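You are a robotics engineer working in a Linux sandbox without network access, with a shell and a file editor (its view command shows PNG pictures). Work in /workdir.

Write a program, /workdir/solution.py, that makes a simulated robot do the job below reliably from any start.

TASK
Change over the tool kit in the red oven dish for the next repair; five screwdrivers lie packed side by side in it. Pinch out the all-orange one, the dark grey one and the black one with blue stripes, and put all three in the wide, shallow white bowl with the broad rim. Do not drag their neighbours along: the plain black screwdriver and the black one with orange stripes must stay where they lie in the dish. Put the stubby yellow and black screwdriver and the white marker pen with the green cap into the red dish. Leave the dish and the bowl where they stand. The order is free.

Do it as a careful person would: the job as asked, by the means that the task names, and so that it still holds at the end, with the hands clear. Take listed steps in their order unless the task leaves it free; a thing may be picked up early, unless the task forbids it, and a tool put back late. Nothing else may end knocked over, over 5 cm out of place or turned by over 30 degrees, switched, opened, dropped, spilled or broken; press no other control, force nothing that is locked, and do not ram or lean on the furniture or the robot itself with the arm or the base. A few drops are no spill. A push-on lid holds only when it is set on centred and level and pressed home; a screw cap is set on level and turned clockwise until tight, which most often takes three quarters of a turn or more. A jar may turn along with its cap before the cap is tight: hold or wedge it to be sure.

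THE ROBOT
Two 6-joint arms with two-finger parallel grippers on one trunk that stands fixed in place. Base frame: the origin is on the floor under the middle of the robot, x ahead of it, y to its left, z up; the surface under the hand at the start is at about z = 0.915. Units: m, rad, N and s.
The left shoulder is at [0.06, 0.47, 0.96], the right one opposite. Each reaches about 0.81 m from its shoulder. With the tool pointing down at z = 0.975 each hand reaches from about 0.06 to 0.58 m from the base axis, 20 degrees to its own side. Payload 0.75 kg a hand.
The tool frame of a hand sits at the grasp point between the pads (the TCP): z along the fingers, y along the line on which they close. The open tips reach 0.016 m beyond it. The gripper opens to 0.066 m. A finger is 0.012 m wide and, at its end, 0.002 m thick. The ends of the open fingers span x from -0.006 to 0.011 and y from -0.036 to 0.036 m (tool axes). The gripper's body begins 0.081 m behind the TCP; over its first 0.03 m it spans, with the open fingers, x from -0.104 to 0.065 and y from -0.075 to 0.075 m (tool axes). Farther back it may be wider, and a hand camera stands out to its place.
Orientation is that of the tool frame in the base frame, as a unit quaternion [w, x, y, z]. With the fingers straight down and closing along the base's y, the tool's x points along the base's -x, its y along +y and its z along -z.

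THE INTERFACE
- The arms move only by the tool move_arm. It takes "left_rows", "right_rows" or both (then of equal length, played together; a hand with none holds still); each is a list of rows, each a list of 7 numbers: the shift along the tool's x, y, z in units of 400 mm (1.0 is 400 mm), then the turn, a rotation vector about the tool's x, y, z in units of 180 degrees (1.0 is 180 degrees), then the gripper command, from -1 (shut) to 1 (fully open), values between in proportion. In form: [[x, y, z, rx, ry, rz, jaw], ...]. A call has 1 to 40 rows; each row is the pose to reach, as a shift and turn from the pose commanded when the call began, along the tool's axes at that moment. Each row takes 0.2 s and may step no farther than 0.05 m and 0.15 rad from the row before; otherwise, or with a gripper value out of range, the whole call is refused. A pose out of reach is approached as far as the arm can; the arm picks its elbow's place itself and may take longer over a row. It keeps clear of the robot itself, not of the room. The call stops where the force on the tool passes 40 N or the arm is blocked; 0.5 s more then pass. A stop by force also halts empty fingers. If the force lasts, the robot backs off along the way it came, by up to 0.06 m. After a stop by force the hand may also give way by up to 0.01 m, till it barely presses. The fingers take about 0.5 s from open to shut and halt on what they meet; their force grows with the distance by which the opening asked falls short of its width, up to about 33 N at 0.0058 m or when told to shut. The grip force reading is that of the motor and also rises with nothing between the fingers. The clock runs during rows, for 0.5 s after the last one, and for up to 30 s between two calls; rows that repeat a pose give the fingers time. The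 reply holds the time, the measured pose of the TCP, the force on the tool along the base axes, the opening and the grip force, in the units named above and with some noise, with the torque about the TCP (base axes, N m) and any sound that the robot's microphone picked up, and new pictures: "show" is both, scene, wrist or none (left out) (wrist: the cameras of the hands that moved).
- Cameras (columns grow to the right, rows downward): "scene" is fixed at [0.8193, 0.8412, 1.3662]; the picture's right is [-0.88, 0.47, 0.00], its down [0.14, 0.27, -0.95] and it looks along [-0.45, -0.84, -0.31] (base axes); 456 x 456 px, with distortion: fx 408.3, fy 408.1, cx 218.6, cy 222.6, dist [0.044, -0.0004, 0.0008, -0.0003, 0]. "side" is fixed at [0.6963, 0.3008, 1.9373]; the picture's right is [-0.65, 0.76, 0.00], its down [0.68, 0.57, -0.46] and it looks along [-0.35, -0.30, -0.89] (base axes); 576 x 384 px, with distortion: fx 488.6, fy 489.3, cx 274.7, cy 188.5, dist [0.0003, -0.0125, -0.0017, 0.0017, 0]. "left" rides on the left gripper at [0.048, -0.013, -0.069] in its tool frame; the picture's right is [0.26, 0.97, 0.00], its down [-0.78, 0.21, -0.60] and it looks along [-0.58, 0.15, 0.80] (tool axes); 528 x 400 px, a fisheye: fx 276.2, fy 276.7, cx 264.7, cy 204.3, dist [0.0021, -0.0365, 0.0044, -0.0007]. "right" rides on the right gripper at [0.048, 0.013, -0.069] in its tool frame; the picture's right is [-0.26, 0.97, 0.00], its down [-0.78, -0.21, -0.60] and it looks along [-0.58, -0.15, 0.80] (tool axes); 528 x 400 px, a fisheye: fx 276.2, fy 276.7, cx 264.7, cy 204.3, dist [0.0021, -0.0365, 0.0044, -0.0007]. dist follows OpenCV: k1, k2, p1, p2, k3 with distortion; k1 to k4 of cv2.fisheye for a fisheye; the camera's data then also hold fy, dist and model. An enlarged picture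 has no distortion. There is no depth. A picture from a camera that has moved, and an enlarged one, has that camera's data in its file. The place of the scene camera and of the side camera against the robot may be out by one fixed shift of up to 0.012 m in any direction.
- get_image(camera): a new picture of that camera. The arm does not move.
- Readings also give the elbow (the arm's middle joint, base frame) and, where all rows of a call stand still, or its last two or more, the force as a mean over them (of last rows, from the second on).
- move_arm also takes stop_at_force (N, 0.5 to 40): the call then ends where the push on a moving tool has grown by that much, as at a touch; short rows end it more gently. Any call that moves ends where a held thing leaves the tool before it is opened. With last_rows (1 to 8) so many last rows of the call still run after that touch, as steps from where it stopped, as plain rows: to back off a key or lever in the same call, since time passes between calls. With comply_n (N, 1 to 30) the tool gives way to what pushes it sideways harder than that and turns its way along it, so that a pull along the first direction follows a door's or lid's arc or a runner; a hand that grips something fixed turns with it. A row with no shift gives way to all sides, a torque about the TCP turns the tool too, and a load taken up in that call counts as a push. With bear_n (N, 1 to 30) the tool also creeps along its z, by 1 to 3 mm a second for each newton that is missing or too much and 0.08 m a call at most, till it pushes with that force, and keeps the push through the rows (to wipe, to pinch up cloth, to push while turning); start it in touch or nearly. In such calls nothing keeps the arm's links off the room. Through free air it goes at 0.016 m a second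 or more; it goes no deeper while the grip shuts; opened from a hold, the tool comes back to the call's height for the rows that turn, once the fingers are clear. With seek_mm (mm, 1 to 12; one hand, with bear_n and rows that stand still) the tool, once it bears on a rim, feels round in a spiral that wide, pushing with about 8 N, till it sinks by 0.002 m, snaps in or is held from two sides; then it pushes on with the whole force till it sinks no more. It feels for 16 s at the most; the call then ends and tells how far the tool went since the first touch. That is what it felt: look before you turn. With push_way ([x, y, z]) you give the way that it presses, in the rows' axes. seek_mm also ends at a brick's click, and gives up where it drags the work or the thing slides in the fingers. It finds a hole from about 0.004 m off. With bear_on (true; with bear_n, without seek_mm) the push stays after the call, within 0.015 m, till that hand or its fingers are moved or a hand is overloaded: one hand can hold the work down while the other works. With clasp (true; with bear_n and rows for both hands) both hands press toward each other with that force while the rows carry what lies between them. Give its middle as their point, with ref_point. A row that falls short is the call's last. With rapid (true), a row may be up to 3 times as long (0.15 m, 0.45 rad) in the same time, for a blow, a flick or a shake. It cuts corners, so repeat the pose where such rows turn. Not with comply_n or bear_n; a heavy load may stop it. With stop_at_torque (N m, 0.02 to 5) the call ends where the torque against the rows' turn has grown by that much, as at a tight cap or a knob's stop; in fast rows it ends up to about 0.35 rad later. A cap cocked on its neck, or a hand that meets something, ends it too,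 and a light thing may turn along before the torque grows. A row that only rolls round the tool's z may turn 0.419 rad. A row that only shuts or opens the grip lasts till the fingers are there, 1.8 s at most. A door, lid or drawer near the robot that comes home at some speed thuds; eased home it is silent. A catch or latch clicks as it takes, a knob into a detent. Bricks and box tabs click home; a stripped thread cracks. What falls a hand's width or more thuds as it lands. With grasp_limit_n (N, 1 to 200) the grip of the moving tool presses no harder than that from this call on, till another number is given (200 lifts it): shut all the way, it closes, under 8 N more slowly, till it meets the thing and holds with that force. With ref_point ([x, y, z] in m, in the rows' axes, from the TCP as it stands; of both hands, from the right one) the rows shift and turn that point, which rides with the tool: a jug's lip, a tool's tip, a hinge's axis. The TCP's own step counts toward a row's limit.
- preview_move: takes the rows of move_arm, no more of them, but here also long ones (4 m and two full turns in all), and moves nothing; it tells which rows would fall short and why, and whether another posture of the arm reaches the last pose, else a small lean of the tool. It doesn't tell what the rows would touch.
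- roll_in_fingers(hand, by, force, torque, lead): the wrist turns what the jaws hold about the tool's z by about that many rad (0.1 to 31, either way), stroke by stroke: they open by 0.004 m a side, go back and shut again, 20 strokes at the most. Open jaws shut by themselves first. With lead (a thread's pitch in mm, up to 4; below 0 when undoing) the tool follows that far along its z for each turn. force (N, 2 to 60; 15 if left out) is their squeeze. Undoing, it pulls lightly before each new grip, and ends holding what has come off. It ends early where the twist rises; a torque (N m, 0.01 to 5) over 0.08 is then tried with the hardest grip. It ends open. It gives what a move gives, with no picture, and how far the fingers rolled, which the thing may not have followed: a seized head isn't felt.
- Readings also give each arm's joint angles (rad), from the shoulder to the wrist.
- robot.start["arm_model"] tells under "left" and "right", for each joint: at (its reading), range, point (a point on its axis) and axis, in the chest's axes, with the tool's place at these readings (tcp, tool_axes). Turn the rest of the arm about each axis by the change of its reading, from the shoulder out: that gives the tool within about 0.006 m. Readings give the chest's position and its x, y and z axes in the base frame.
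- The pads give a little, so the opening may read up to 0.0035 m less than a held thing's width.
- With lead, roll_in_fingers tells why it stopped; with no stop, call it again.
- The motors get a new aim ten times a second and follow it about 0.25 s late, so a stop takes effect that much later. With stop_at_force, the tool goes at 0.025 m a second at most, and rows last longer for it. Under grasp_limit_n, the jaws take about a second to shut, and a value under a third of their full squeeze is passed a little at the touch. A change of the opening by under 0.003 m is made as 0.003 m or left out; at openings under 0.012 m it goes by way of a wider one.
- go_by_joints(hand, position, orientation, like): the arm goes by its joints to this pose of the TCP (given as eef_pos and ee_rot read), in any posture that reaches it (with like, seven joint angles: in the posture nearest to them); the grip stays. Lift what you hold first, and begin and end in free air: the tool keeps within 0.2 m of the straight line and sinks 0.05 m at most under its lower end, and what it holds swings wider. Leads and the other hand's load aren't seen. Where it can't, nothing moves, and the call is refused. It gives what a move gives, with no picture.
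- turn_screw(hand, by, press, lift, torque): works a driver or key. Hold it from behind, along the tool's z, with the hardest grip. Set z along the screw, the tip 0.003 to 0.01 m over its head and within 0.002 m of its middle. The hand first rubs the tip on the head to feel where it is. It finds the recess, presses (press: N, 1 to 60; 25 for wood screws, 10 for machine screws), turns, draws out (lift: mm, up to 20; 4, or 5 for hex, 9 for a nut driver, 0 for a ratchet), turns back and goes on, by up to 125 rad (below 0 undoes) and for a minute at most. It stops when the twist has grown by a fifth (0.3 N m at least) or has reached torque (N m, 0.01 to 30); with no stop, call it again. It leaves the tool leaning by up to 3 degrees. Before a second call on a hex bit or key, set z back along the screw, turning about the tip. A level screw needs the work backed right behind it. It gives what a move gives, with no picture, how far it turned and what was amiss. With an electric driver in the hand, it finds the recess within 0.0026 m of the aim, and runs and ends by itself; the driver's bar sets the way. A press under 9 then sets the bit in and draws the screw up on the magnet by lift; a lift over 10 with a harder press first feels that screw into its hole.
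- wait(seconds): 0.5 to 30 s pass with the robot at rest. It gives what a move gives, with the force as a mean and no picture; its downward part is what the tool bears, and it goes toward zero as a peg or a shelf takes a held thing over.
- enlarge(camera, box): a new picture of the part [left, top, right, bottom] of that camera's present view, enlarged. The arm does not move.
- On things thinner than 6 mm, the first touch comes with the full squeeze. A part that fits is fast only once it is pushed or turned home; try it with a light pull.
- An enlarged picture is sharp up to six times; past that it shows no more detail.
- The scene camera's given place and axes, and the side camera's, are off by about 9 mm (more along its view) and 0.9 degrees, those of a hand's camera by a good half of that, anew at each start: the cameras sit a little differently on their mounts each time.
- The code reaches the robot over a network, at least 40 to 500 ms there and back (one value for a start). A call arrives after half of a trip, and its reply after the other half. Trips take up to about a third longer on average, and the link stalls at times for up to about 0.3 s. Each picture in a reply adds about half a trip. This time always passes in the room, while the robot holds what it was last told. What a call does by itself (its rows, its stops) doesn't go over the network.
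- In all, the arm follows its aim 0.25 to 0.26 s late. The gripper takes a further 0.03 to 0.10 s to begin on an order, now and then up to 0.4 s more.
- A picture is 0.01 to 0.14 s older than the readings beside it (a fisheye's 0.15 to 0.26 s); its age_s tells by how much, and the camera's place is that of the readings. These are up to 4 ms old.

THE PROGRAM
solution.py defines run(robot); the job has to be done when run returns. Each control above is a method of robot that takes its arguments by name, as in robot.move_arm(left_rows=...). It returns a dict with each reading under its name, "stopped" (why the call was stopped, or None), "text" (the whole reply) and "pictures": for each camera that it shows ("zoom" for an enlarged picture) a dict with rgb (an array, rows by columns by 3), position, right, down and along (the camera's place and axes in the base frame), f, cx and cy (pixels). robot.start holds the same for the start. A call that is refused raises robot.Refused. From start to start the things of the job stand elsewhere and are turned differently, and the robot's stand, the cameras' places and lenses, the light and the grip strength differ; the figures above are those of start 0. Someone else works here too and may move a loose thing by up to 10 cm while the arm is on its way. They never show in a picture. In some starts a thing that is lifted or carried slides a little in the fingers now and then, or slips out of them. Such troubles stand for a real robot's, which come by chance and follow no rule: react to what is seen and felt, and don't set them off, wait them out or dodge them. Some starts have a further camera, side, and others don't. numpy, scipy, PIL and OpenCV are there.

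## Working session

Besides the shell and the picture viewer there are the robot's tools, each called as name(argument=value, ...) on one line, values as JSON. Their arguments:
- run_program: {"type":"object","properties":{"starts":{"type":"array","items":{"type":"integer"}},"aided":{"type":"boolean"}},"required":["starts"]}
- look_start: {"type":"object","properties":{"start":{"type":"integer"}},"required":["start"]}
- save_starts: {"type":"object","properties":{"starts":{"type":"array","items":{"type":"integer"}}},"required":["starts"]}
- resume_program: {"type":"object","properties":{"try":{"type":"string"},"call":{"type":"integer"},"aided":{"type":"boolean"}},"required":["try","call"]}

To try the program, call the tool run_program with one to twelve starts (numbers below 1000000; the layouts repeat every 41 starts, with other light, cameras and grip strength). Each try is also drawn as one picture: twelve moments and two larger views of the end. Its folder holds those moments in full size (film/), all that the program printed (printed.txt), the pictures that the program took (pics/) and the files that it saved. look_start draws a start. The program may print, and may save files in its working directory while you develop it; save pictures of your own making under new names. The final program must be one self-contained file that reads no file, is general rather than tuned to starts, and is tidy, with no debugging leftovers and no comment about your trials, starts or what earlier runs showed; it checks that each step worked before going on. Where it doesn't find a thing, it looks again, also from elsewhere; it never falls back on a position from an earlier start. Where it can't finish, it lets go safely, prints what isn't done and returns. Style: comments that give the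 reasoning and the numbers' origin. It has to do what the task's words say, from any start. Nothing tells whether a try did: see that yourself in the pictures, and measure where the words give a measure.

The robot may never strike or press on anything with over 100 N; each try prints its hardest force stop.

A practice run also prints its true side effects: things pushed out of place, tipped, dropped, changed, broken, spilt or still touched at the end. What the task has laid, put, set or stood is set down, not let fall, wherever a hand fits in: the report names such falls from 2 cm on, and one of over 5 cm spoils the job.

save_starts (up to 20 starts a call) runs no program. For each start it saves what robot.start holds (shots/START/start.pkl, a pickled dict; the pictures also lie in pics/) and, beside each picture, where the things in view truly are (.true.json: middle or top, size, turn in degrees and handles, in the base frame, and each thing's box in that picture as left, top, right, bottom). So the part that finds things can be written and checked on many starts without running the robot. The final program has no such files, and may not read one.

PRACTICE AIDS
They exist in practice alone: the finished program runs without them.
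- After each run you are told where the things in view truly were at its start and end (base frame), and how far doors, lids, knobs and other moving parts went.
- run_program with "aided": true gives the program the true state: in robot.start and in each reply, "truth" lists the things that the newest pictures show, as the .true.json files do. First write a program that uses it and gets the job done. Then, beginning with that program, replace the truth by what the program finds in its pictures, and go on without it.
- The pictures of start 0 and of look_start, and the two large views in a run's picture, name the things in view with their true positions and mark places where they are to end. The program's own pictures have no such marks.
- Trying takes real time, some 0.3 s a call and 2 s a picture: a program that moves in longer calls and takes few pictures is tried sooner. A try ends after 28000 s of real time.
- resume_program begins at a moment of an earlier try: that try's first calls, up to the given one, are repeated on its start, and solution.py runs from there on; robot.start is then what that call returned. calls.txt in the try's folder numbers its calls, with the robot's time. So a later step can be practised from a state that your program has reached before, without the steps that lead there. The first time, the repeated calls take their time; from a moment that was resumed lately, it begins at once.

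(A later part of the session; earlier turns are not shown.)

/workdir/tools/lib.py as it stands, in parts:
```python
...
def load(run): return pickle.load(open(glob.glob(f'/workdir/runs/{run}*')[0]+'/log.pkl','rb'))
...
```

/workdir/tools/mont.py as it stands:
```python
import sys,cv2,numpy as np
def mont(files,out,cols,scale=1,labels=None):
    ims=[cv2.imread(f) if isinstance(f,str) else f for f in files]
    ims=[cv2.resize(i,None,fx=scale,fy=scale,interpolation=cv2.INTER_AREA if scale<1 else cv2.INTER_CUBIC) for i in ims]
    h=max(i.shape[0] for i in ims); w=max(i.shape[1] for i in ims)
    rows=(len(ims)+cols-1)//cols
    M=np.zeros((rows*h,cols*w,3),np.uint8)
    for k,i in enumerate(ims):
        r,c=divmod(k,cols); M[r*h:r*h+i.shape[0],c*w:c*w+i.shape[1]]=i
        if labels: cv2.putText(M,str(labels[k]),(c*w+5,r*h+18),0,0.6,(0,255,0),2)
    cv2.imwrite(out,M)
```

```bash
cd /workdir && cat src/b_view.py && cat src/d_arm.py
```

```text
# ----------------------------------------------------------------------------------------------
# Pictures
# ----------------------------------------------------------------------------------------------

class Camera:
    """A hand camera's fisheye lens at some pose; the columns of axes are right, down and along."""

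    def __init__(self, picture, position, axes):
        self.picture, self.position, self.axes = picture, position, axes
        self.focal = np.array([picture["f"], picture["fy"]])
        self.centre = np.array([picture["cx"], picture["cy"]])

    def moved(self, rotation, shift, pivot):
        return Camera(self.picture, pivot + shift + rotation @ (self.position - pivot),
                      rotation @ self.axes)

    def project(self, points):
        q = (points - self.position) @ self.axes
        off_axis = np.hypot(q[..., 0], q[..., 1]) + 1e-9
        angle = np.arctan2(off_axis, q[..., 2])
        bent = angle * np.polyval([*self.picture["dist"][3::-1], 1], np.minimum(angle, 1.3) ** 2)
        return q[..., :2] * (bent / off_axis)[..., None] * self.focal + self.centre


def sample(image, pixels):
    """The image at these pixels (..., n, 2); NaN outside it."""
    flat = pixels.reshape(-1, pixels.shape[-2], 2).astype(np.float32)
    values = cv2.remap(image, flat[..., 0], flat[..., 1], cv2.INTER_LINEAR, borderValue=[np.nan] * 4)
    return values.reshape(pixels.shape[:-1] + image.shape[2:])


def find_edges(image, pixels, normals, reach, contrast):
    """Search along each normal for where the image falls.  Returns the places and which are real."""
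    steps = np.arange(-reach - 1, reach + 1.01, 0.5)
    profile = sample(image, pixels[:, None] + steps[:, None] * normals[:, None])
    fall = np.nan_to_num(profile[:, :-4] - profile[:, 4:]) / contrast
    steps = steps[2:-2]
    inner = fall[:, 1:-1]
    peak = (inner >= fall[:, :-2]) & (inner > fall[:, 2:]) & (inner > 1)
    # Of several edges the stronger one wins, and of two good ones the nearer.
    worth = np.log(np.maximum(inner, 1)) - 0.8 * np.abs(steps[1:-1]) / reach
    best = np.where(peak, worth, -9).argmax(1) + 1
    a, b, c = (fall[np.arange(len(best)), best + k] for k in (-1, 0, 1))
    offset = steps[best] + 0.25 * (a - c) / np.minimum(a - 2 * b + c, -1e-6)
    return pixels + np.clip(offset, -reach, reach)[:, None] * normals, peak.any(1)


def fit_outlines(outlines, start, prior, covariance, reaches):
    """Fit parameters so that outlines lie on their edges, held by a Gaussian prior.

    Each outline is (trace, image, contrast).  trace(x) gives two arrays of pixels: the outline's
    points, and for each a point a little farther along it, with the inside on the right.
    Returns the parameters, their covariance and how many points of each outline lie on an edge.
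    """
    x, held = start.copy(), np.linalg.inv(covariance)
    for reach in reaches:
        found = []
        for trace, image, contrast in outlines:
            pixels, ahead = trace(x)
            normals = unit(ahead - pixels) @ np.array([[0.0, -1.0], [1.0, 0.0]])
            found.append((*find_edges(image, pixels, normals, reach, contrast), normals))
        edges, real, normals = (np.concatenate(part) for part in zip(*found))

        def misses(x):
            return ((np.concatenate([o[0](x)[0] for o in outlines]) - edges) * normals).sum(1)

        miss = misses(x)
        slopes = np.stack([misses(x + 1e-5 * e) - miss for e in np.eye(len(x))], 1) / 1e-5
        for _ in range(4):
            # Neighbouring points err together, so each counts as if it were 1.5 px unsure.
            weight = real / (1 + (3 * miss / reach) ** 2) ** 2 / max(1.5, reach / 2) ** 2
            information = held + slopes.T @ (weight[:, None] * slopes)
            step = np.linalg.solve(information, held @ (prior - x) - slopes.T @ (weight * miss))
            x, miss = x + step, miss + slopes @ step
    on_edge = np.split(real & (np.abs(miss) < 1.2), np.cumsum([len(f[1]) for f in found])[:-1])
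    return x, np.linalg.inv(information), [int(hits.sum()) for hits in on_edge]


# One finger's hull in the tool's axes, y counted outward from the opening: four corners of the
# tip, four at the knuckle.  Fitted to the outlines of the fingers in the hand cameras' pictures.
FINGER = np.array([[0.0086, 0, 0.016], [0.0086, 0.0018, 0.016],
                   [-0.0013, 0, 0.016], [-0.0013, 0.0018, 0.016],
                   [0.019, 0.0049, -0.035], [0.019, 0.0229, -0.035],
                   [-0.019, 0.0049, -0.035], [-0.012, 0.0229, -0.035]])


def fingers(points, opening):
    """Points of one finger, placed on both; for several openings, one set for each."""
    one = points + np.multiply.outer(opening, [[0, 0.5, 0]])
    return np.concatenate([one, one * [1, -1, 1]], -2)


def finger_outline(camera, opening):
    """Points on the fingers' straight edges as this camera (in the tool's axes) sees them."""
    points, ahead = [], []
    for corners in np.split(fingers(FINGER, opening), 2):
        q = (corners - camera.position) @ camera.axes
        hull = cv2.convexHull((1000 * q[:, :2] / q[:, 2:]).astype(np.float32), returnPoints=False)
        for a, b in zip(hull[:, 0], np.roll(hull[:, 0], -1)):
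            if min(a, b) < 4:
                count = int(np.linalg.norm(corners[b] - corners[a]) / 0.0012) + 1
                share = (np.arange(count)[:, None] + 0.5) / count
                points.append(corners[a] + share * (corners[b] - corners[a]))
                ahead.append(points[-1] + 0.001 * unit(corners[b] - corners[a]))
    return np.concatenate(points), np.concatenate(ahead)


def dish_rim(dish):
    """Points round the inner edge of the dish's rim, clockwise from above."""
    straight = DISH_HALF - DISH_CORNER
    arc = np.linspace(0, np.pi / 2, 11)
    quarter = np.concatenate([
        np.c_[np.full(14, DISH_HALF[0]), np.linspace(0.003, straight[1], 14, endpoint=False)],
        straight + DISH_CORNER * direction(arc)[:, :2],
        np.c_[np.linspace(0.003, straight[0], 22, endpoint=False)[::-1], np.full(22, DISH_HALF[1])]])
    half = np.concatenate([quarter, (quarter * [-1, 1])[::-1]])
    ring = np.concatenate([half, -half])[::-1]
    c, s = np.cos(dish[2]), np.sin(dish[2])
    return np.c_[dish[:2] + ring @ np.array([[c, s], [-s, c]]), np.full(len(ring), DISH_RIM)]


def bowl_rim(bowl):
    """Points round the outer edge of the bowl, clockwise from above."""
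    return np.r_[bowl, BOWL_RIM] + BOWL_RADIUS * direction(-np.arange(120) * np.pi / 60)


def ring_trace(camera, ring):
    pixels = camera.project(ring)
    return pixels, pixels + np.roll(pixels, -1, 0) - np.roll(pixels, 1, 0)


# ----------------------------------------------------------------------------------------------
# The arms
# ----------------------------------------------------------------------------------------------

FULL_OPENING = 0.066
# Half the dead band (rad) that friction leaves in each joint, shoulder to wrist; measured by
# reversing one joint at a time, and taken a little low so that feeding it forward cannot overshoot.
DEAD_BAND = np.array([0.003, 0.016, 0.007, 0.005, 0.004, 0.004])
TOOL_IN_FLANGE = np.array([[0.0, 0, 1], [0, 1, 0], [-1, 0, 0]])


class Arm:
    """One arm with its gripper.  Its poses are true ones: the reading plus what pictures add."""

    def __init__(self, robot, side):
        self.robot, self.side = robot, side
        model = robot.start["arm_model"][side]
        points = np.array(model["point"])
        self.shoulder = points[1] + robot.start["chest position"]
        self.upper, self.fore, self.hand = np.linalg.norm(
            [points[3] - points[1], points[5] - points[3], model["tcp"] - points[5]], axis=1)
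        self.error = np.zeros(6)        # true pose less the reading: turn about the TCP, shift
        self.mount = np.zeros(6)        # the same for the camera on the hand, in the tool's axes
        self.jaw = FULL_OPENING
        self.take(robot.start)
        self.aim = self.read            # what was last commanded; rows count from it
        self.play = np.zeros(6)         # where each joint is in its dead band, -1 to 1

    def take(self, reply):
        w, x, y, z = reply[self.side + "_ee_rot"]
        self.read = (np.array(reply[self.side + "_eef_pos"]),
                     Rotation.from_quat([x, y, z, w]).as_matrix())
        self.opening = reply[self.side + "_opening"]
        self.reply = reply

    @property
    def pose(self):
        return self.read[0] + self.error[3:], turn(self.error[:3]) @ self.read[1]

    def as_read(self, position, axes):
        return position - self.error[3:], turn(-self.error[:3]) @ axes

    def joints(self, position, axes):
        """Heading and rise of the upper arm, bend of the elbow, and the wrist's three angles."""
        wrist = position - self.hand * axes[..., 2] - self.shoulder
        heading = heading_of(wrist)
        span = (wrist ** 2).sum(-1) - self.upper ** 2 - self.fore ** 2
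        bend = np.arccos(np.clip(span / (2 * self.upper * self.fore), -1, 1))
        rise = (np.arctan2(wrist[..., 2], np.hypot(wrist[..., 0], wrist[..., 1]))
                + np.arctan2(self.fore * np.sin(bend), self.upper + self.fore * np.cos(bend)))
        rest = euler("ZY", heading, bend - rise).swapaxes(-1, -2) @ axes @ TOOL_IN_FLANGE.T
        return np.stack([heading, rise, bend, np.arctan2(rest[..., 1, 0], -rest[..., 2, 0]),
                         np.arccos(np.clip(rest[..., 0, 0], -1, 1)),
                         np.arctan2(rest[..., 0, 1], rest[..., 0, 2])], -1)

    def pose_at(self, joints):
        heading, rise, bend, *wrist = joints.T
        axes = euler("ZY", heading, bend - rise) @ euler("XYX", *wrist) @ TOOL_IN_FLANGE
        return (self.shoulder + self.upper * direction(heading, rise)
                + self.fore * direction(heading, rise - bend) + self.hand * axes[..., 2]), axes

    def strain(self, position, axes):
        """0 for an easy pose, 1 at the limit of the arm, more beyond it."""
        _, _, bend, twist, pitch, roll = self.joints(*self.as_read(position, axes)).T
        # With the elbow bent by under 0.25 rad the arm is within 5 mm of being stretched out, and
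        # below about 0.6 rad the joints' friction alone can read as 40 N and stop a move.
        # The wrist's pitch ends at 2.2 rad, its rolls at 3.05; at a pitch of 0 it flips over.
        return np.max([(0.85 - bend) / 0.6, (pitch - 1.95) / 0.2, (0.6 - pitch) / 0.3,
                       (np.abs(roll) - 2.5) / 0.35, (np.abs(twist) - 1.5) / 0.6, 0 * bend], axis=0)

    def above(self, position, axes, height):
        """The place that much higher, drawn in where the arm would have to stretch for it."""
        wrist = self.as_read(position, axes)[0] - self.hand * axes[:, 2] - self.shoulder
        reach = max(np.linalg.norm(wrist) + 0.002, 0.92 * (self.upper + self.fore))
        room = np.sqrt(max(reach ** 2 - (wrist[2] + height) ** 2, 0))
        return position + height * UP - max(np.hypot(*wrist[:2]) - room, 0) * direction(heading_of(wrist))

    def path(self, position, axes, step):
        """Poses along the straight line to this one, with the tool's lean and spin spread evenly."""
        ends = []
        for p, r in (self.read, (position, axes)):
            lean = unit(np.cross(-UP, r[:, 2])) * np.arccos(np.clip(-r[2, 2], -1, 1))
            outward = heading_of(p - self.shoulder)     # the spin must not wrap round behind it
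            spin = outward + wrap(heading_of(-(turn(-lean) @ r)[:, 0]) - outward)
            ends.append(np.r_[p, lean, spin])
        change = ends[1] - ends[0]
        angle = np.linalg.norm(change[3:6]) + abs(change[6])
        rows = int(max(np.linalg.norm(change[:3]) / step, angle / 0.1)) + 1
        way = ends[0] + np.outer(np.arange(1, rows + 1) / rows, change)
        return way[:, :3], turn(way[:, 3:6]) @ turn(np.outer(way[:, 6], UP)) @ DOWNWARD

    def send(self, positions, axes, **options):
        """Command these poses, one a row.  False if the robot stopped the call."""
        for first in range(0, len(positions), 20):      # 20 rows turn by well under half a turn
            p, r = positions[first:first + 20], axes[first:first + 20]
            rows = np.c_[(p - self.aim[0]) @ self.aim[1] / 0.4, rotvec(self.aim[1].T @ r) / np.pi,
                         np.full(len(p), 2 * self.jaw / FULL_OPENING - 1)]
            self.take(self.robot.move_arm(**{self.side + "_rows": rows.tolist()}, **options))
            self.aim = p[-1], r[-1]
            if self.reply["stopped"]:
                self.aim, self.play = self.read, np.zeros(6)
                return False
        return True

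    def follow(self, positions, axes, feed=1.0):
        """Move through poses (as read), taking up each joint's dead band where it reverses."""
        before = self.joints(*self.read)
        lag = self.joints(*self.aim) - before
        play, aims = self.play, []
        for joints in self.joints(positions, axes):
            play = np.clip(play + (joints - before) / 0.002, -1, 1)
            aims.append(joints + lag + feed * DEAD_BAND * (play - self.play))
            before = joints
        self.play = play
        return self.send(*self.pose_at(np.array(aims)))

    def move(self, position, axes=None, step=0.03, within=0.006):
        """Go straight to a true pose and correct till the reading is that near.  False if stopped."""
        position, axes = self.as_read(position, self.pose[1] if axes is None else axes)
        stops = 0
        for feed in (1, 0.8, 0.5, 0.3):
            while not self.follow(*self.path(position, axes, step), feed):
                stops += 1
                if np.linalg.norm(self.read[0] - position) < 0.012:
                    return True
                if stops > 3:
                    return False
            if np.linalg.norm(self.read[0] - position) < within:
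                break
        return True

    def set_jaw(self, opening):
        self.jaw = float(np.clip(opening, 0, FULL_OPENING))
        return self.send(self.aim[0][None], self.aim[1][None])
```

```bash
cd /workdir && cat src/e_plan.py
```

```text
# ----------------------------------------------------------------------------------------------
# Planning: where the hand fits, and where a thing comes to rest
# ----------------------------------------------------------------------------------------------

class Relief:
    """The height of all that is known to stand on the top, in a square round some place."""
    CELL = 0.001
    HALF = 0.27
    MARGINS = (0, 2, 4, 7, 11, 16)      # mm

    def __init__(self, centre, dish, bowl, things):
        self.corner = centre[:2] - self.HALF
        line = np.arange(0, 2 * self.HALF, self.CELL)
        xy = self.corner + np.stack(np.meshgrid(line, line, indexing="ij"), -1)
        # The dish's wall leans out by 12 mm and is 4 mm thick; a handle juts 29 mm from each end.
        out = outside_rim(dish, xy)
        along, across = np.moveaxis(np.abs(in_dish_axes(dish, xy)), -1, 0)
        handle = (along < DISH_HALF[0] + 0.029) & (across < 0.068)
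        wall = np.interp(out, [-0.018, -0.011, 0], [DISH_FLOOR, DISH_FLOOR + 0.007, DISH_RIM])
        height = np.where((out < 0.004) | handle, wall, TOP)
        radius = np.linalg.norm(xy - bowl, axis=-1)
        height = np.maximum(height, np.interp(radius, *BOWL_PROFILE, right=TOP))
        for kind, lie in things.items():
            flat = lie.axis[:2]
            station = (xy - lie.butt[:2]) @ flat / max(flat @ flat, 0.05)
            aside = np.linalg.norm(xy - lie.at(station)[..., :2], axis=-1)
            rise = kind.radius(station) ** 2 - aside ** 2
            crest = lie.butt[2] + station * lie.axis[2] + np.sqrt(np.abs(rise))
            covered = (rise > 0) & (station > 0) & (station < kind.length)
            height = np.where(covered, np.maximum(height, crest), height)
        self.height = height.astype(np.float32)
        self.grown = []
        for margin in self.MARGINS:
            disc = cv2.getStructuringElement(cv2.MORPH_ELLIPSE, (2 * margin + 1,) * 2)
            self.grown.append(np.maximum(self.height + margin * 0.001,
                                         cv2.dilate(self.height, disc)))

    def cells(self, points):
        index = np.clip(np.rint((points[..., :2] - self.corner) / self.CELL).astype(int),
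                        0, len(self.height) - 1)
        return index[..., 0], index[..., 1]

    def room(self, points):
        """How many of the margins each point keeps; 0 if it is inside something."""
        cells = self.cells(points)
        return sum(points[..., 2] > grown[cells] for grown in self.grown)

    def floor_under(self, kind, middle, heading, spare=0.0):
        """Stations counted from the centre of mass, and the lowest that the axis can be at each."""
        station = np.linspace(0, kind.length, 36)
        radius = kind.radius(station)[:, None]
        angle = np.radians([-80, -55, -28, 0, 28, 55, 80])
        ahead = station - kind.balance
        points = (middle[:, None, None] + ahead[:, None, None] * direction(heading)[:, None, None]
                  + ((radius + spare) * np.sin(angle))[..., None]
                  * direction(heading + np.pi / 2)[:, None, None])
        return ahead, (self.height[self.cells(points)] + radius * np.cos(angle)).max(-1)


def level_at(ahead, floor, slope):
    """Height of the centre of mass at which a thing, lowered at this slope, first touches."""
    return (floor - np.multiply.outer(np.tan(slope), ahead)).max(-1)


# Corners of the hand (tool axes), measured on enlarged pictures of it: the rail and its back
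# plate, the camera on the near side and the bracket on the far side.
HAND = np.array(
    [(x, y, z) for x, z in ((-0.015, -0.069), (0.022, -0.069), (-0.024, -0.09), (0.034, -0.09))
     for y in np.linspace(-0.075, 0.075, 11)]
    + [(x, y, z) for x, z in ((0.046, -0.076), (0.058, -0.067), (0.067, -0.079),
                              (-0.058, -0.11), (-0.098, -0.093), (-0.107, -0.116))
       for y in np.linspace(-0.024, 0.024, 5)])
KNUCKLE = np.array([(x, y, -0.044) for x in (-0.022, -0.005, 0.013, 0.03) for y in (0.005, 0.028)])
FINGER_SKIN = np.concatenate([FINGER[:4] + share * (FINGER[4:] - FINGER[:4])
                              for share in (0, 0.12, 0.25, 0.4, 0.6, 0.8, 1)])
FINGER_SKIN = np.concatenate([FINGER_SKIN, (FINGER_SKIN[1::4] + FINGER_SKIN[3::4]) / 2])


def crowding(relief, position, axes, opening):
    """Cost of how near the hand comes to other things in each pose.

    The fingertips are placed to about 2 mm; farther back the hand's unknown lean adds to that.
    """
    cost = 0
    for points, prices in ((fingers(FINGER_SKIN, opening), (14, 5, 1, 0, 0, 0, 0)),
                           (fingers(KNUCKLE, opening), (90, 30, 12, 5, 2, 0.5, 0)),
                           (HAND, (120, 60, 25, 10, 4, 1, 0))):
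        placed = position[:, None] + points @ axes.swapaxes(1, 2)
        price = np.array(prices)[relief.room(placed)]
        cost = cost + price.max(1) + price.mean(1)
    return cost


def strain_cost(arm, position, axes):
    strain = arm.strain(position, axes)
    return np.where(strain < 1, 6 * strain ** 2, np.inf)


def thing_axes(heading, slope, roll):
    """Axes whose x is the thing's axis and whose z is up, rolled about the thing."""
    return euler("ZYX", heading, -slope, roll)


@dataclass
class Hold:
    """A thing in the fingers: its axes (see thing_axes) and its butt, in the tool's axes."""
    axes: np.ndarray
    butt: np.ndarray
    width: float        # of the thing between the pads

    def tool_pose(self, butt, axes):
        tool = axes @ self.axes.T
        return butt - tool @ self.butt, tool

    def lie(self, position, axes):
        return Lie(position + axes @ self.butt, axes @ self.axes[:, 0])

    def gap(self, kind, points):
        """Least distance from the thing's surface to these points (tool axes)."""
        q = (points - self.butt) @ self.axes
        beyond = q[:, 0] - np.clip(q[:, 0], 0, kind.length)
        aside = np.hypot(q[:, 1], q[:, 2]) - kind.radius(q[:, 0])
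        return np.where(beyond == 0, aside, np.hypot(beyond, np.maximum(aside, 0))).min()


def make_hold(kind, station, pitch, flipped, share):
    """The fingers lean toward the butt by pitch; the camera is over the tip unless flipped."""
    tool = euler("YZ", pitch, np.pi * (not flipped)) @ DOWNWARD
    # At its full share the axis is pinched 10 mm above the fingertips, or as deep as leaves them
    # 2.5 mm over the floor.
    depth = min(0.010, (max(kind.radii) - 0.0025 - 0.005 * abs(np.sin(pitch))) / np.cos(pitch))
    pinch = np.array([0.0037, 0, 0.016 - share * depth])
    width = 2 * kind.radius(station + np.array([-0.009, 0, 0.009])).max()
    return Hold(tool.T, pinch - station * tool.T[:, 0], width)


@dataclass
class Spots:
    """Ways to set a thing down: where its butt is and its axes at the release, with a cost."""
    butt: np.ndarray
    axes: np.ndarray
    cost: np.ndarray


def spots_from(relief, kind, middle, heading, cost, spare, keep=260):
    """Let the thing settle at each place, and list releases at and near that resting pose."""
    ahead, floor = relief.floor_under(kind, middle, heading)
    slopes = np.radians(np.arange(-24, 25, 2))
    levels = np.stack([level_at(ahead, floor, slope) for slope in slopes], 1)
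    slope, level = slopes[levels.argmin(1)], levels.min(1)
    wide = relief.floor_under(kind, middle, heading, spare)[1]
    cost = cost + 500 * (level - level.min()) + 200 * (level_at(ahead, wide, slope) - level)
    best = np.argsort(cost)[:keep]
    i, tip, lift, roll = grid(best, np.radians([-15, -10, -5, 0, 5]), [0, 0.007],
                              np.radians(np.arange(-30, 31, 10)))
    release = level_at(ahead, floor[i], slope[i] + tip) + lift
    axes = thing_axes(heading[i], slope[i] + tip, roll)
    butt = np.c_[middle[i, :2], release] - kind.balance * axes[:, :, 0]
    sink = release - level[i]
    return Spots(butt, axes, cost[i] + 250 * sink + 15000 * sink ** 2 + 3 * roll ** 2)


def bowl_spots(relief, kind, bowl, aside):
    """The handle goes down into the well, as far across as leaves least of the shaft outside."""
    heading, back, side = grid(np.radians(np.arange(0, 360, 10)), np.arange(0.02, 0.061, 0.01),
                               np.arange(-0.04, 0.041, 0.01))
    middle = (np.r_[bowl, 0] + (kind.balance - back)[:, None] * direction(heading)
              + side[:, None] * direction(heading + np.pi / 2))
    cost = 100 * (0.06 - back) + 100 * np.abs(np.abs(side) - aside)
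    return spots_from(relief, kind, middle, heading, cost, 0.002, keep=1000)


def dish_spots(relief, kind, dish, source):
    """Flat on the dish's floor, in the half nearer the source: the other is kept for the next thing."""
    heading, along, across = grid(dish[2] + np.radians(np.arange(0, 360, 15)),
                                  np.arange(-0.11, 0.111, 0.02), np.arange(-0.075, 0.076, 0.0125))
    middle = (np.r_[dish[:2], 0] + along[:, None] * direction(dish[2])
              + across[:, None] * direction(dish[2] + np.pi / 2))
    cost = 40 * np.abs(along - 0.06 * np.sign(in_dish_axes(dish, source)[0]))
    return spots_from(relief, kind, middle, heading, cost, 0.016, keep=400)


@dataclass
class Move:
    """A pose of the tool at which it takes a thing or lets go of it, with the fingers this open."""
    cost: float
    position: np.ndarray = None
    axes: np.ndarray = None
    opening: float = None
    hold: Hold = None


def best_release(arm, relief, hold, spots):
    """The cheapest of the spots for this hold."""
    position, axes = hold.tool_pose(spots.butt, spots.axes)
    span = np.linalg.norm(position - arm.hand * axes[:, :, 2] - arm.shoulder, axis=1)
    near = np.flatnonzero(span < arm.upper + arm.fore + 0.01)
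    if not len(near):
        return Move(np.inf)
    cost = spots.cost[near] + strain_cost(arm, position[near], axes[near])
    order = np.argsort(cost)[:1500]
    near, opening = near[order], hold.width + 0.012
    cost = cost[order] + crowding(relief, position[near], axes[near], opening)
    best = near[cost.argmin()]
    return Move(cost.min(), position[best], axes[best], opening, hold)


def best_grasp(arm, relief, hold, lie):
    """The cheapest roll about the thing, and opening, with which to take it in this hold."""
    roll, spare = grid(np.radians(np.arange(-36, 37, 6)), [0.010, 0.006, 0.003, 0.001])
    position, axes = hold.tool_pose(
        lie.butt, thing_axes(heading_of(lie.axis), np.arcsin(lie.axis[2]), roll))
    opening = hold.width + 2 * spare
    cost = (np.interp(spare, [0.001, 0.003, 0.006, 0.010], [12, 6, 1.5, 0]) + 8 * roll ** 2
            + strain_cost(arm, position, axes))
    if np.isfinite(cost.min()):
        cost = cost + crowding(relief, position, axes, opening)
    best = cost.argmin()
    return Move(cost[best], position[best], axes[best], opening[best], hold)


def grasps(arm, relief, kind, lie):
    """The best grasp for each way to hold the thing."""
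    for station, price in kind.grips:
        for pitch, flipped in zip(*grid(np.radians(np.arange(-45, 46, 5)), [False, True])):
            options = []
            for share, shallow in ((1, 0), (0.6, 4)):
                hold = make_hold(kind, station, pitch, flipped, share)
                # Only the pads may touch the thing: not the camera, nor a finger's flank.
                if (hold.gap(kind, HAND) > 0.010
                        and hold.gap(kind, fingers(FINGER_SKIN, hold.width)) > -0.001):
                    options.append(best_grasp(arm, relief, hold, lie))
                    options[-1].cost += price + shallow + 3 * pitch ** 2
            if options:
                yield min(options, key=lambda move: move.cost)


def best_transfer(arms, source, kind, lie, goal, spots):
    """The arm, grasp and release that cost least together; source and goal are Reliefs."""
    best = (np.inf, None, None, None)
    if len(spots.cost):
        options = [(grasp, arm) for arm in arms for grasp in grasps(arm, source, kind, lie)]
        for grasp, arm in sorted(options, key=lambda option: option[0].cost):
            if grasp.cost + spots.cost.min() >= best[0]:
                break
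            release = best_release(arm, goal, grasp.hold, spots)
            if grasp.cost + release.cost < best[0]:
                best = (grasp.cost + release.cost, arm, grasp, release)
    return best
```

```bash
cd /workdir && cat tools/t1.py tools/truth.py tools/devlog.py tools/lib.py tools/show.py tools/build.sh tools/summ.py
```

```text
GRIP = 1.16
def redness(rgb):
    r, g, b = np.moveaxis(rgb.astype(np.float32), -1, 0)
    return r - g - 0.7 * np.maximum(g - b, 0)

def tool_camera(arm, picture):
    p, r = arm.read
    u, _, v = np.linalg.svd(np.stack([picture[k] for k in ("right", "down", "along")], 1))
    return Camera(picture, r.T @ (picture["position"] - p), r.T @ u @ v)

def calibrate(arm, picture):
    cam = tool_camera(arm, picture)
    lit = -np.minimum(picture["rgb"].max(2).astype(np.float32), 140)
    for reaches in ((30, 20, 12), (6, 4, 3)):
        pts, ahead = finger_outline(cam.moved(turn(arm.mount[:3]), arm.mount[3:], cam.position), arm.opening)
        def trace(x):
            c = cam.moved(turn(x[:3]), x[3:], cam.position)
            return c.project(pts), c.project(ahead)
        arm.mount, cov, hits = fit_outlines([(trace, lit, 20)], arm.mount, np.zeros(6), np.diag([.006] * 3 + [.004] * 3) ** 2, reaches)
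    note(arm.side, 'mount', arm.mount, hits, len(pts))

class T:
    def __init__(s, robot):
        s.robot = robot; s.arms = {h: Arm(robot, h) for h in ('left', 'right')}
        s.dish, s.bowl, s.L = from_truth(robot.start['truth'])
        for h, a in s.arms.items(): calibrate(a, robot.start['pictures'][h]); a.cov = np.diag([.05] * 3 + [.01] * 3) ** 2
    def look(s, arm, tag=''):
        arm.send(arm.aim[0][None], arm.aim[1][None], show='wrist'); rep = arm.reply; pic = rep['pictures'][arm.side]
        c = tool_camera(arm, pic); c = c.moved(turn(arm.mount[:3]), arm.mount[3:], c.position)
        c = c.moved(arm.read[1], arm.read[0], np.zeros(3))
        at = lambda x: c.moved(turn(x[:3]), x[3:], arm.read[0])
        D = dish_rim(s.dish); B = bowl_rim(s.bowl)
        O = [(lambda x: ring_trace(at(x), D), -redness(pic['rgb']), 15)]
        big = arm.cov[0, 0] > .001
        if not big: O.append((lambda x: ring_trace(at(x), B), pic['rgb'][..., 2].astype(np.float32), 8))
        cov = arm.cov + np.diag([.016] * 3 + [.004] * 3) ** 2
        arm.error, arm.cov, hits = fit_outlines(O, arm.error, arm.error, cov, (30, 20, 12, 8, 5, 3, 3) if big else (20, 14, 9, 5, 3, 3))
        note('look', tag, arm.side, 'err', arm.error * 1e3, 'sd', np.sqrt(np.diag(arm.cov)) * 1e3, hits)
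        s.truth = {t['name']: t for t in rep['truth']}
        d, b, _ = from_truth(rep['truth'])
        if d is not None and np.linalg.norm((d - s.dish)[:2]) > .003: note('DISHMOVED', d - s.dish); s.dish = d
        if b is not None and np.linalg.norm(b - s.bowl) > .003: note('BOWLMOVED', b - s.bowl); s.bowl = b
        return rep
    def inhand(s, tag, arm, hold, kind):
        for n, t in s.truth.items():
            if TRUE.get(n) is kind:
                d = arm.pose[1].T @ (t['centre'] - hold.lie(*arm.pose).at(kind.length / 2))
                note('INHAND' + ('!!' if np.linalg.norm(d) > .008 else ''), tag, SHORT[kind], arm.opening, d, t['yaw'], t.get('tilt'))
    def tell(s, tag, names=None):
        for n, t in s.truth.items():
            if n in TRUE and (names is None or TRUE[n] in names): note('   ', tag, SHORT[TRUE[n]], t['centre'], t['yaw'], t.get('tilt'), t.get('foot_top_z'))
    def carry(s, arm, p, r, z=1.04):
        a = arm.pose
        if a[0][2] < z - .01: arm.move(arm.above(*a, z - a[0][2]), a[1], within=.03)
        if p[2] < z - .01: arm.move(arm.above(p, r, z - p[2]), r, within=.03)
        arm.move(p, r)
    def do(s, kind):
        lie = s.L.pop(kind); tob = kind in (BLUE, GREY, ORANGE)
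        rel = Relief(lie.at(kind.balance), s.dish, s.bowl, s.L); goal = Relief(s.bowl if tob else s.dish, s.dish, s.bowl, s.L)
        sp = bowl_spots(goal, kind, s.bowl, 0 if kind is BLUE else 0.03) if tob else dish_spots(goal, kind, s.dish, lie.butt)
        _, arm, g, rl = best_transfer(s.arms.values(), rel, kind, lie, goal, sp)
        cost, hold, P, R, c, p, ax = g.cost, g.hold, g.position, g.axes, rl.cost, rl.position, rl.axes
        note('==', SHORT[kind], arm.side, 'cost', cost, c, 'axis', hold.axes[:, 0], 'op', g.opening, P, 'release', p)
        for o in s.arms.values():
            if o is not arm: s.park(o)
        arm.jaw = g.opening
        s.carry(arm, P + R @ [.014, 0, -.105], R); s.look(arm, 'hover'); s.tell('hover', [kind])
        now = from_truth(s.truth.values())[2].get(kind)
        if now is not None and np.linalg.norm(now.butt - lie.butt) > .004:
            note('MOVED', now.butt - lie.butt); s.L[kind] = now; return s.do(kind)
        arm.move(P + .03 * UP, R, step=.015, within=.004); s.look(arm, 'mid'); s.tell('mid', [kind]); now = from_truth(s.truth.values())[2].get(kind)
        if now is not None and np.linalg.norm(now.butt - lie.butt) > .006:
            note('MOVEDLATE', now.butt - lie.butt); s.L[kind] = now; return s.do(kind)
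        pass; note('off', arm.pose[0] - P - .03 * UP)
        arm.move(P, R, step=.01, within=.003); note('off', arm.pose[0] - P, rotvec(arm.pose[1] @ R.T), arm.reply[arm.side + '_force'])
        arm.set_jaw(0); note('shut', arm.opening, arm.reply[arm.side + '_grip_force'])
        arm.move(P + .025 * UP, R, step=.01, within=.01); s.look(arm, 'lifted'); note('op', arm.opening, 'exp', hold.lie(*arm.pose).at(kind.length / 2)); s.inhand('lifted', arm, hold, kind)
        s.carry(arm, p + ax @ [.014, 0, -.105], ax); s.look(arm, 'over'); note('op', arm.opening, 'exp', hold.lie(*arm.pose).at(kind.length / 2)); s.inhand('over', arm, hold, kind)
        arm.move(arm.above(p, ax, .035), ax, step=.015, within=.008); arm.move(p, ax, step=.01, within=.004); s.look(arm, 'down'); note('off', arm.pose[0] - p, 'exp', hold.lie(*arm.pose).at(kind.length / 2)); s.inhand('down', arm, hold, kind)
        arm.set_jaw(rl.opening); pass
        arm.move(arm.above(p, ax, .05), ax, step=.015, within=.02); arm.move(p + ax @ [.02, 0, -.17], ax, within=.02); s.look(arm, 'after'); s.tell('after', s.done + [kind])
        for n, t in s.truth.items():
            if n in TRUE and TRUE[n] in (BLUE, GREY, ORANGE, STUBBY, PEN) and (TRUE[n] in s.done or TRUE[n] is kind):
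                k = TRUE[n]; a = direction(np.radians(t['yaw']), np.radians(8 * (k in (BLUE, GREY, ORANGE)))); s.L[k] = Lie(np.array(t['centre']) - a * k.length / 2, a)
        s.done.append(kind)
    def park(s, arm):
        sg = 1 if arm.side == 'left' else -1
        P = np.array([.28, sg * .42, 1.16])
        if np.linalg.norm(arm.pose[0] - P) > .08: s.carry(arm, P, DOWNWARD, 1.14)

def run(robot):
    t = T(robot); t.done = []
    t.look(t.arms['right'], 'first')
    a = t.arms['left']; t.park(t.arms['right'])
    c = t.dish; p = np.array([c[0] - .1, c[1] + .17, 1.16]); a.move(p, euler('ZY', -.9, -.15) @ DOWNWARD, within=.03); t.look(a, 'leftfirst')
    for kind in (BLUE, GREY, ORANGE, STUBBY, PEN): t.do(kind)
TRUE={'black and blue cross-head screwdriver':BLUE,'black and orange flat screwdriver':STRIPED,'grey cross-head screwdriver':GREY,'orange flat screwdriver':ORANGE,'plain black flat screwdriver':BLACK,'stubby screwdriver':STUBBY,'marker pen':PEN}
SHORT={BLUE:'blue',STRIPED:'strip',GREY:'grey',ORANGE:'orange',BLACK:'black',STUBBY:'stubby',PEN:'pen'}
def from_truth(ts):
    dish=bowl=None; L={}
    for t in ts:
        if t['name']=='oven dish': dish=np.r_[t['centre'][:2],np.radians(t['yaw'])]
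        if t['name']=='pasta bowl': bowl=np.array(t['centre'][:2])
        if t['name'] in TRUE:
            k=TRUE[t['name']]; a=direction(np.radians(t['yaw'])); L[k]=Lie(np.array(t['centre'])-a*k.length/2,a)
    return dish,bowl,L


import pickle as _pickle, traceback as _tb, time as _time
class _Logged:
    def __init__(s, robot):
        s._r = robot; s.start = robot.start; s.Refused = robot.Refused
        s.log = [('start', {}, robot.start)]
    def __getattr__(s, name):
        f = getattr(s._r, name)
        def call(**kw):
            r = f(**kw); s.log.append((name, kw, r))
            if r.get('stopped'): note('STOP', name, r['stopped'])
            return r
        return call
_notes = []
_LOG = [None]
def note(*a):
    np.set_printoptions(precision=4, suppress=True, linewidth=200)
    n = len(_LOG[0].log) - 1 if _LOG[0] else 0
    _notes.append('%3d ' % n + ' '.join(('%.4f' % x) if isinstance(x, (float, np.floating)) else str(x) for x in a))
_run = run
def run(robot):
    r = _LOG[0] = _Logged(robot); t0 = _time.process_time()
    try:
        _run(r)
    except Exception:
        note(_tb.format_exc()); print('CRASH', _tb.format_exc()[-400:])
    note('cpu', _time.process_time() - t0)
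    open('notes.txt', 'w').write('\n'.join(_notes) + '\n')
    _pickle.dump(r.log, open('log.pkl', 'wb'))
import sys,glob,pickle,time,os
sys.path.insert(0,'/workdir/tools')
exec(''.join(open(f).read() for f in sorted(glob.glob('/workdir/src/*.py'))))
exec(open('/workdir/tools/truth.py').read())
np.set_printoptions(precision=4,suppress=True,linewidth=200)
from mont import mont
class FakeRobot:
    def __init__(s,start): s.start=start
def load(run): return pickle.load(open(glob.glob(f'/workdir/runs/{run}*')[0]+'/log.pkl','rb'))
def note(*a): print(*a)
import sys,pickle; sys.path.insert(0,'tools')
from mont import mont
run=sys.argv[1]; L=pickle.load(open(f'runs/{run}/log.pkl','rb'))
ids=[int(x) for x in sys.argv[2].split(',')] if len(sys.argv)>2 and sys.argv[2]!='all' else [i for i,l in enumerate(L) if l[2].get('pictures')]
ims=[];lab=[]
for i in ids:
    for c,p in L[i][2]['pictures'].items():
        if i==0 and c!='right': continue
        ims.append(p['rgb'][...,::-1].copy()); lab.append(f'{i} {c}')
mont(ims,'view/a.png',int(sys.argv[3]) if len(sys.argv)>3 else 3,float(sys.argv[4]) if len(sys.argv)>4 else 1,lab)
#!/bin/sh
# build.sh [extra dev files...] : src/*.py (+ extras) -> solution.py
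cd /workdir && cat src/*.py "$@" | python -c "
import sys; open('solution.py','w').write(sys.stdin.read().rstrip()+'\n')"
python -m py_compile solution.py && wc -l solution.py
import json,glob,pickle,sys
import numpy as np
def things(s):
    d={}
    for f in glob.glob(f'/workdir/shots/{s}/pics/*.true.json'):
        for t in json.load(open(f))['things']: d[t['name']]=t
    return d
if __name__=='__main__':
  for s in range(int(sys.argv[1]),int(sys.argv[2])):
    d=things(s); st=pickle.load(open(f'/workdir/shots/{s}/start.pkl','rb'))
    print('==',s,list(st['pictures']),st['left_eef_pos'],st['right_eef_pos'],st['chest position'], st['pictures']['scene']['position'])
    for n in sorted(d): 
        t=d[n]; print('   %-40s'%n,{k:v for k,v in t.items() if k not in ('name','box','handles')}.values())
```

```bash
cd /workdir && ls runs && cat runs/011_start112/notes.txt | cut -c1-200 | head -90 && ls runs/011_start112 runs/011_start112/film
```

```text
004_start0
005_start0
005_start1
005_start2
005_start3
006_start0
006_start3
007_start0
008_start0
009_start1
009_start2
009_start26
009_start3
009_start32
009_start4
009_start5
009_start7
010_start0
011_start108
011_start110
011_start112
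011_start114
011_start116
011_start118
011_start119
011_start120
011_start122
011_start124
  0 left mount [ 0.0006  0.0014 -0.0028 -0.0006  0.0023  0.0006] [179] 208
  0 right mount [-0.0027 -0.0033  0.0018  0.0018 -0.0021  0.0031] [195] 208
  1 look first right err [  -6.2676   10.0229 -120.6543    0.6347    2.3495    3.6441] sd [ 8.6836 10.7048  3.1274  1.7334  1.8504  3.0412] [142]
  4 look leftfirst left err [  6.3256 -15.4188 -47.4197  -1.6828  -1.5179   1.1911] sd [ 7.6643 13.8335  6.742   2.3219  0.9136  4.2209] [90]
  4 == blue left cost 5.8787 13.1695 axis [-0.9848  0.     -0.1736] op 0.0176 [0.4484 0.0493 0.942 ] release [0.5847 0.0609 0.9676]
  9 look hover left err [ 12.5141  15.2631 -45.8449   1.3863  -1.7008   0.8162] sd [4.2073 1.8686 3.7036 0.4724 1.0865 0.5786] [36, 86]
  9     hover blue [0.45, 0.07, 0.937] -90.0000 0 [0.921, 0.953]
 13 look mid left err [ 13.8356  14.1181 -39.0347   1.0725  -2.2973   0.4223] sd [3.8469 2.1078 6.4595 0.8296 1.2024 0.6358] [23, 65]
 13     mid blue [0.45, 0.07, 0.937] -90.0000 0 [0.921, 0.953]
 13 off [-0.0013 -0.0012 -0.0006]
 14 off [-0.0021 -0.0005 -0.0012] [-0.0024  0.0033  0.0045] [16.2, -25.3, 6.0]
 15 shut 0.0025 23.2000
 17 look lifted left err [ 14.2343  15.2381 -39.6117   0.722   -2.1202   0.8029] sd [3.6758 2.0888 7.328  0.9431 1.3012 0.6585] [22, 64]
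 17 op 0.0025 exp [0.4505 0.072  0.9637]
 17 INHAND lifted blue 0.0025 [ 0.0015 -0.0008 -0.0024] -90.0000 16
 20 look over left err [ 23.74    -7.9081 -45.0466   2.6207  -0.022    2.7541] sd [4.6902 3.1892 4.6825 0.7984 0.5698 1.1215] [31, 56]
 20 op 0.0025 exp [0.58   0.1161 1.0614]
 20 INHAND over blue 0.0025 [-0.0027 -0.0023 -0.0027] -159.0000 29
 23 look down left err [ 18.6891  -6.459  -44.3198   3.4737   1.3203   1.7062] sd [ 8.4507  3.5549 15.2721  0.8891  1.325   0.7062] [9, 39]
 23 off [-0.0002 -0.0013 -0.0006] exp [0.605  0.0642 0.9627]
 23 INHAND down blue 0.0025 [-0.0037 -0.001  -0.004 ] -159.0000 28
 27 look after left err [ 25.4769 -11.4904 -44.5158   2.2498  -1.8697   3.2228] sd [4.8901 2.2156 2.0931 0.5639 0.7581 1.0022] [76, 44]
 27     after blue [0.595, 0.045, 0.955] 176.0000 148 [0.914, 0.995]
 27 == grey left cost 2.6926 8.4197 axis [-0.9659  0.     -0.2588] op 0.0256 [0.3815 0.0497 0.9408] release [0.5981 0.0834 0.964 ]
 32 look hover left err [  9.0759  12.0755 -47.1032   1.4406  -1.7432   0.3093] sd [4.869  2.9747 4.1081 0.4309 1.2967 0.3416] [74, 39]
 32     hover grey [0.373, 0.08, 0.934] -91.0000 30 [0.914, 0.953]
 32 MOVED [-0.0075 -0.     -0.002 ]
 32 == grey left cost 3.4648 8.3471 axis [-0.9659  0.     -0.2588] op 0.0256 [0.3725 0.0497 0.9388] release [0.5981 0.0834 0.964 ]
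 37 look hover left err [ -0.5175   1.93   -45.7209   0.0337  -0.4483   0.0733] sd [5.1311 4.5638 5.096  0.6289 1.4023 0.3823] [76, 27]
 37     hover grey [0.373, 0.08, 0.934] -91.0000 30 [0.914, 0.953]
 39 look mid left err [  2.3718  13.9064 -45.9778   0.7383   1.1842   0.674 ] sd [8.7035 4.6401 9.3197 0.7606 2.5643 0.2952] [20, 16]
 39     mid grey [0.373, 0.08, 0.934] -91.0000 30 [0.914, 0.953]
 39 off [ 0.0005  0.0009 -0.0018]
 40 off [-0.0006  0.0002 -0.0005] [ 0.0087  0.0089 -0.0035] [20.1, -29.8, 5.2]
 41 shut 0.0042 22.8000
 43 look lifted left err [ -3.6905  15.3888 -46.9318   1.2312   2.0721   0.7683] sd [ 8.5717  4.665  10.6801  1.1473  2.9335  0.3379] [25, 42]
 43 op 0.0044 exp [0.3738 0.0807 0.9607]
 43 INHAND lifted grey 0.0044 [-0.0028 -0.0008  0.0042] -90.0000 30
 49 look over left err [ -1.0763  11.2817 -46.8034   1.7016   4.7984   0.8806] sd [12.5388 12.453  18.2661  2.4059  1.7272  2.7014] [0, 7]
 49 DISHMOVED [ 0.128  -0.005  -0.6109]
 49 BOWLMOVED [ 0.086 -0.043]
 49 op 0.0084 exp [0.6218 0.1362 1.0484]
 49 INHAND!! over grey 0.0084 [-0.0139 -0.0039  0.0143] 159.0000 82
 54 STOP move_arm stopped in row 4 (left hand): the force on the tool passed its limit at 40 N (the readings are from after the stop); the commanded pose is now the measured one
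 56 STOP move_arm stopped in row 4 (left hand): the force on the tool passed its limit at 40 N (the readings are from after the stop); the commanded pose is now the measured one
 59 STOP move_arm stopped in row 4 (left hand): the force on the tool passed its limit at 40 N (the readings are from after the stop); the commanded pose is now the measured one
 61 look down left err [  0.6297  29.1049 -42.5857   0.9561   4.6809   0.669 ] sd [17.5571  7.1512 22.1634  2.0917  3.9804  2.9901] [2, 9]
 61 DISHMOVED [ 0.038  -0.002  -0.1047]
 61 BOWLMOVED [ 0.034 -0.025]
 61 off [-0.0085 -0.0152  0.027 ] exp [0.6196 0.0646 0.9856]
 61 INHAND!! down grey 0.0040 [ 0.0065 -0.0149 -0.0098] -168.0000 68
 65 look after left err [  2.5491 -13.8471 -36.1407   1.1134   0.76     2.5791] sd [3.6304 3.2366 2.0973 0.5994 0.5365 0.6581] [108, 44]
 65     after grey [0.609, 0.154, 0.934] 147.0000 150 [0.914, 0.953]
 65     after blue [0.726, -0.035, 0.954] -170.0000 148 [0.914, 0.993]
 65 == orange right cost 9.2235 25.5963 axis [ 0.7071 -0.     -0.7071] op 0.0176 [0.3449 0.0548 0.9415] release [ 0.6995 -0.0639  0.9799]
 72 look hover right err [ -17.671     8.1952 -111.3945   -1.2121    3.038    -0.8092] sd [5.9165 4.8649 6.7506 1.2905 3.3205 0.996 ] [49, 6]
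 72     hover orange [0.524, 0.101, 0.933] -130.0000 30 [0.915, 0.951]
 72 MOVED [ 0.222  -0.0004 -0.002 ]
 72 == orange right cost 7.3577 24.3129 axis [ 0.7071 -0.     -0.7071] op 0.0256 [0.5028 0.0757 0.9427] release [ 0.705  -0.0755  0.9774]
 76 look hover right err [-22.1344 -14.1963 -82.1887  -9.1312   2.4046   4.8593] sd [5.7443 5.048  9.4147 0.7418 2.6254 1.7731] [32, 35]
 76     hover orange [0.524, 0.101, 0.933] -130.0000 30 [0.915, 0.951]
 78 look mid right err [-22.3789 -17.9017 -85.5502  -9.2355   3.0293   1.0745] sd [ 6.6375  4.0178 17.8442  3.915   4.469   0.4513] [5, 3]
 78     mid orange [0.524, 0.101, 0.933] -130.0000 30 [0.915, 0.951]
 78 off [ 0.0009  0.001  -0.0034]
 79 off [ 0.0007  0.0002 -0.0007] [ 0.0014  0.0014 -0.0002] [3.9, 6.0, 5.0]
 80 shut 0.0044 22.6000
 82 look lifted right err [-21.157  -10.8751 -83.4935  -9.3645   3.4987  -0.7213] sd [ 7.3783  8.6485 23.5162  5.5558  5.8009  1.5798] [4, 4]
 82 op 0.0044 exp [0.5244 0.1012 0.949 ]
 82 INHAND!! lifted orange 0.0044 [-0.0029 -0.0112 -0.0029] -132.0000 29
 87 look over right err [ -18.1603    0.6222 -101.1084  -13.0679    2.6559    0.8801] sd [4.5386 6.51   7.5224 1.0118 1.7042 1.4886] [11, 25]
 87 op 0.0044 exp [ 0.6471 -0.1074  1.0196]
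 87 INHAND!! over orange 0.0044 [-0.0061 -0.0098  0.0053] -162.0000 21
 90 look down right err [ -17.4829   -6.8138 -106.0483  -10.7693    0.2256    1.5428] sd [ 2.7565  3.1208 16.7514  1.3022  1.3395  0.2835] [0, 31]
 90 off [ 0.0003 -0.0038  0.0006] exp [ 0.737  -0.0662  0.9759]
 90 INHAND!! down orange 0.0044 [-0.0048 -0.0068  0.0052] -161.0000 21
 94 look after right err [ -3.2806  -7.6853 -71.9103 -12.2842  -0.4188   2.7604] sd [5.2569 5.479  4.4963 1.2951 1.5418 1.8831] [33, 35]
 94     after grey [0.609, 0.154, 0.934] 147.0000 150 [0.914, 0.953]
 94     after blue [0.724, -0.028, 0.953] -169.0000 148 [0.914, 0.993]
 94     after orange [0.74, -0.056, 0.95] -169.0000 33 [0.915, 0.985]
 94 == stubby right cost 6.2020 1.8541 axis [ 0.866 -0.     0.5  ] op 0.0520 [ 0.5438 -0.1599  0.9377] release [ 0.5124 -0.0011  0.944 ]
 97 look hover right err [  13.6491  -12.1176 -102.4976   -0.4535    1.6243    3.6677] sd [8.604  9.7715 3.6219 0.75   1.5003 2.4553] [61, 39]
 97     hover stubby [0.576, -0.163, 0.931] -8.0000 0 [0.915, 0.947]
 99 look mid right err [  29.2851   -5.3879 -102.9318    3.4745   -1.5798    3.0632] sd [6.6069 8.8983 5.7669 1.2205 2.7968 1.7156] [41, 40]
 99     mid stubby [0.576, -0.163, 0.931] -8.0000 0 [0.915, 0.947]
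 99 off [ 0.0057 -0.0034  0.0034]
103 off [-0.0001  0.0003  0.0031] [ 0.0022  0.0044 -0.0052] [-20.2, -12.2, 9.5]
104 STOP move_arm stopped in row 1 (right hand): the force on the tool passed its limit at 40 N (the readings are from after the stop); the commanded pose is now the measured one
104 shut 0.0412 0.1000
106 look lifted right err [  46.2615    4.8943 -111.0236    3.0369   -1.6824    0.4519] sd [6.622  9.3089 9.3858 1.1481 2.1901 1.8131] [33, 13]
106 op 0.0276 exp [ 0.5741 -0.1645  0.9435]
runs/011_start112:
calls.txt
film
film.png
log.pkl
notes.txt
pics
printed.txt
solution.py

runs/011_start112/film:
00_0s.png
01_17s.png
02_36s.png
03_54s.png
04_71s.png
05_89s.png
06_113s.png
07_134s.png
08_158s.png
09_190s.png
10_226s.png
11_259s.png
```

View /workdir/start0/pics/000_side.png

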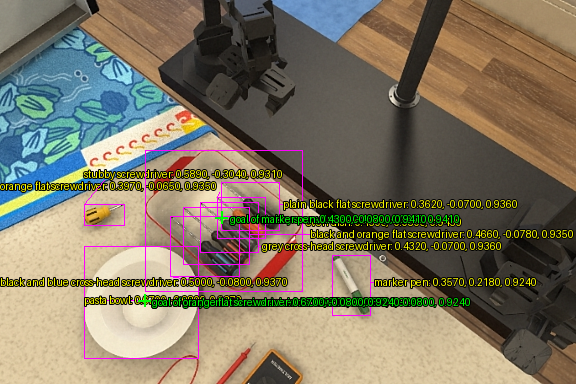

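```bash
cd /workdir && cat > /tmp/a.py <<'E'
exec(open('/workdir/tools/lib.py').read())
L=load('011_start112')
for i in range(39,50):
    m,kw,r=L[i]
    print(i,m,len(kw.get('left_rows',kw.get('right_rows',[]))), list(kw)[0], r['time_s'],r['left_eef_pos'],r['left_force'],r['left_opening'],r['left_joint angles'],r['left_elbow'],r['stopped'])
E
python /tmp/a.py; python tools/show.py 011_start112 37,39,43,49 2 1
```

```text
39 move_arm 1 left_rows 60.3 [0.3722, 0.0494, 0.9664] [2.7, -5.9, 5.0] 0.0255 [0.984, 0.913, 0.0, 0.447, -0.152, 2.002, -0.602] [0.211, 0.2421, 1.0961] None
40 move_arm 3 left_rows 61.7 [0.3711, 0.0487, 0.9377] [20.1, -29.8, 5.2] 0.0255 [0.99, 0.876, 0.0, 0.616, -0.152, 1.874, -0.585] [0.2071, 0.2459, 1.1059] None
41 move_arm 1 left_rows 62.8 [0.3709, 0.049, 0.9376] [16.8, -25.2, 2.6] 0.0042 [0.991, 0.867, 0.0, 0.63, -0.154, 1.866, -0.583] [0.207, 0.2461, 1.1091] None
42 move_arm 3 left_rows 64.1 [0.372, 0.0483, 0.965] [-16.0, 25.0, -7.2] 0.0044 [0.991, 0.89, 0.0, 0.494, -0.164, 1.965, -0.597] [0.2081, 0.2439, 1.102] None
43 move_arm 1 left_rows 65.0 [0.372, 0.0483, 0.965] [-6.1, 8.4, -1.2] 0.0044 [0.991, 0.89, 0.0, 0.494, -0.164, 1.965, -0.597] [0.2081, 0.2439, 1.102] None
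44 move_arm 3 left_rows 66.3 [0.3574, 0.0722, 1.0335] [0.6, 0.0, -7.9] 0.0044 [0.991, 0.792, 0.0, 0.447, -0.182, 2.115, -0.625] [0.2, 0.256, 1.1281] None
45 move_arm 20 left_rows 71.0 [0.548, 0.1213, 1.0587] [-31.0, 14.5, -7.5] 0.0087 [0.539, 0.689, 0.0, 0.597, 0.248, 1.471, -2.25] [0.2631, 0.3479, 1.1539] None
46 move_arm 3 left_rows 72.5 [0.5794, 0.1245, 1.0594] [8.9, -8.4, 15.8] 0.0086 [0.476, 0.782, 0.0, 0.459, 0.351, 1.452, -2.492] [0.2851, 0.354, 1.1309] None
47 move_arm 1 left_rows 73.4 [0.5854, 0.1305, 1.0593] [-23.9, 6.1, -2.8] 0.0084 [0.469, 0.798, 0.0, 0.426, 0.332, 1.464, -2.513] [0.289, 0.3542, 1.1269] None
48 move_arm 1 left_rows 74.3 [0.5885, 0.1328, 1.0567] [6.2, -8.7, 14.6] 0.0084 [0.468, 0.799, 0.0, 0.429, 0.321, 1.457, -2.517] [0.2891, 0.3539, 1.126] None
49 move_arm 1 left_rows 75.2 [0.5901, 0.1339, 1.0536] [7.7, -9.8, 14.8] 0.0084 [0.466, 0.799, 0.0, 0.44, 0.319, 1.449, -2.517] [0.2889, 0.355, 1.1261] None
```

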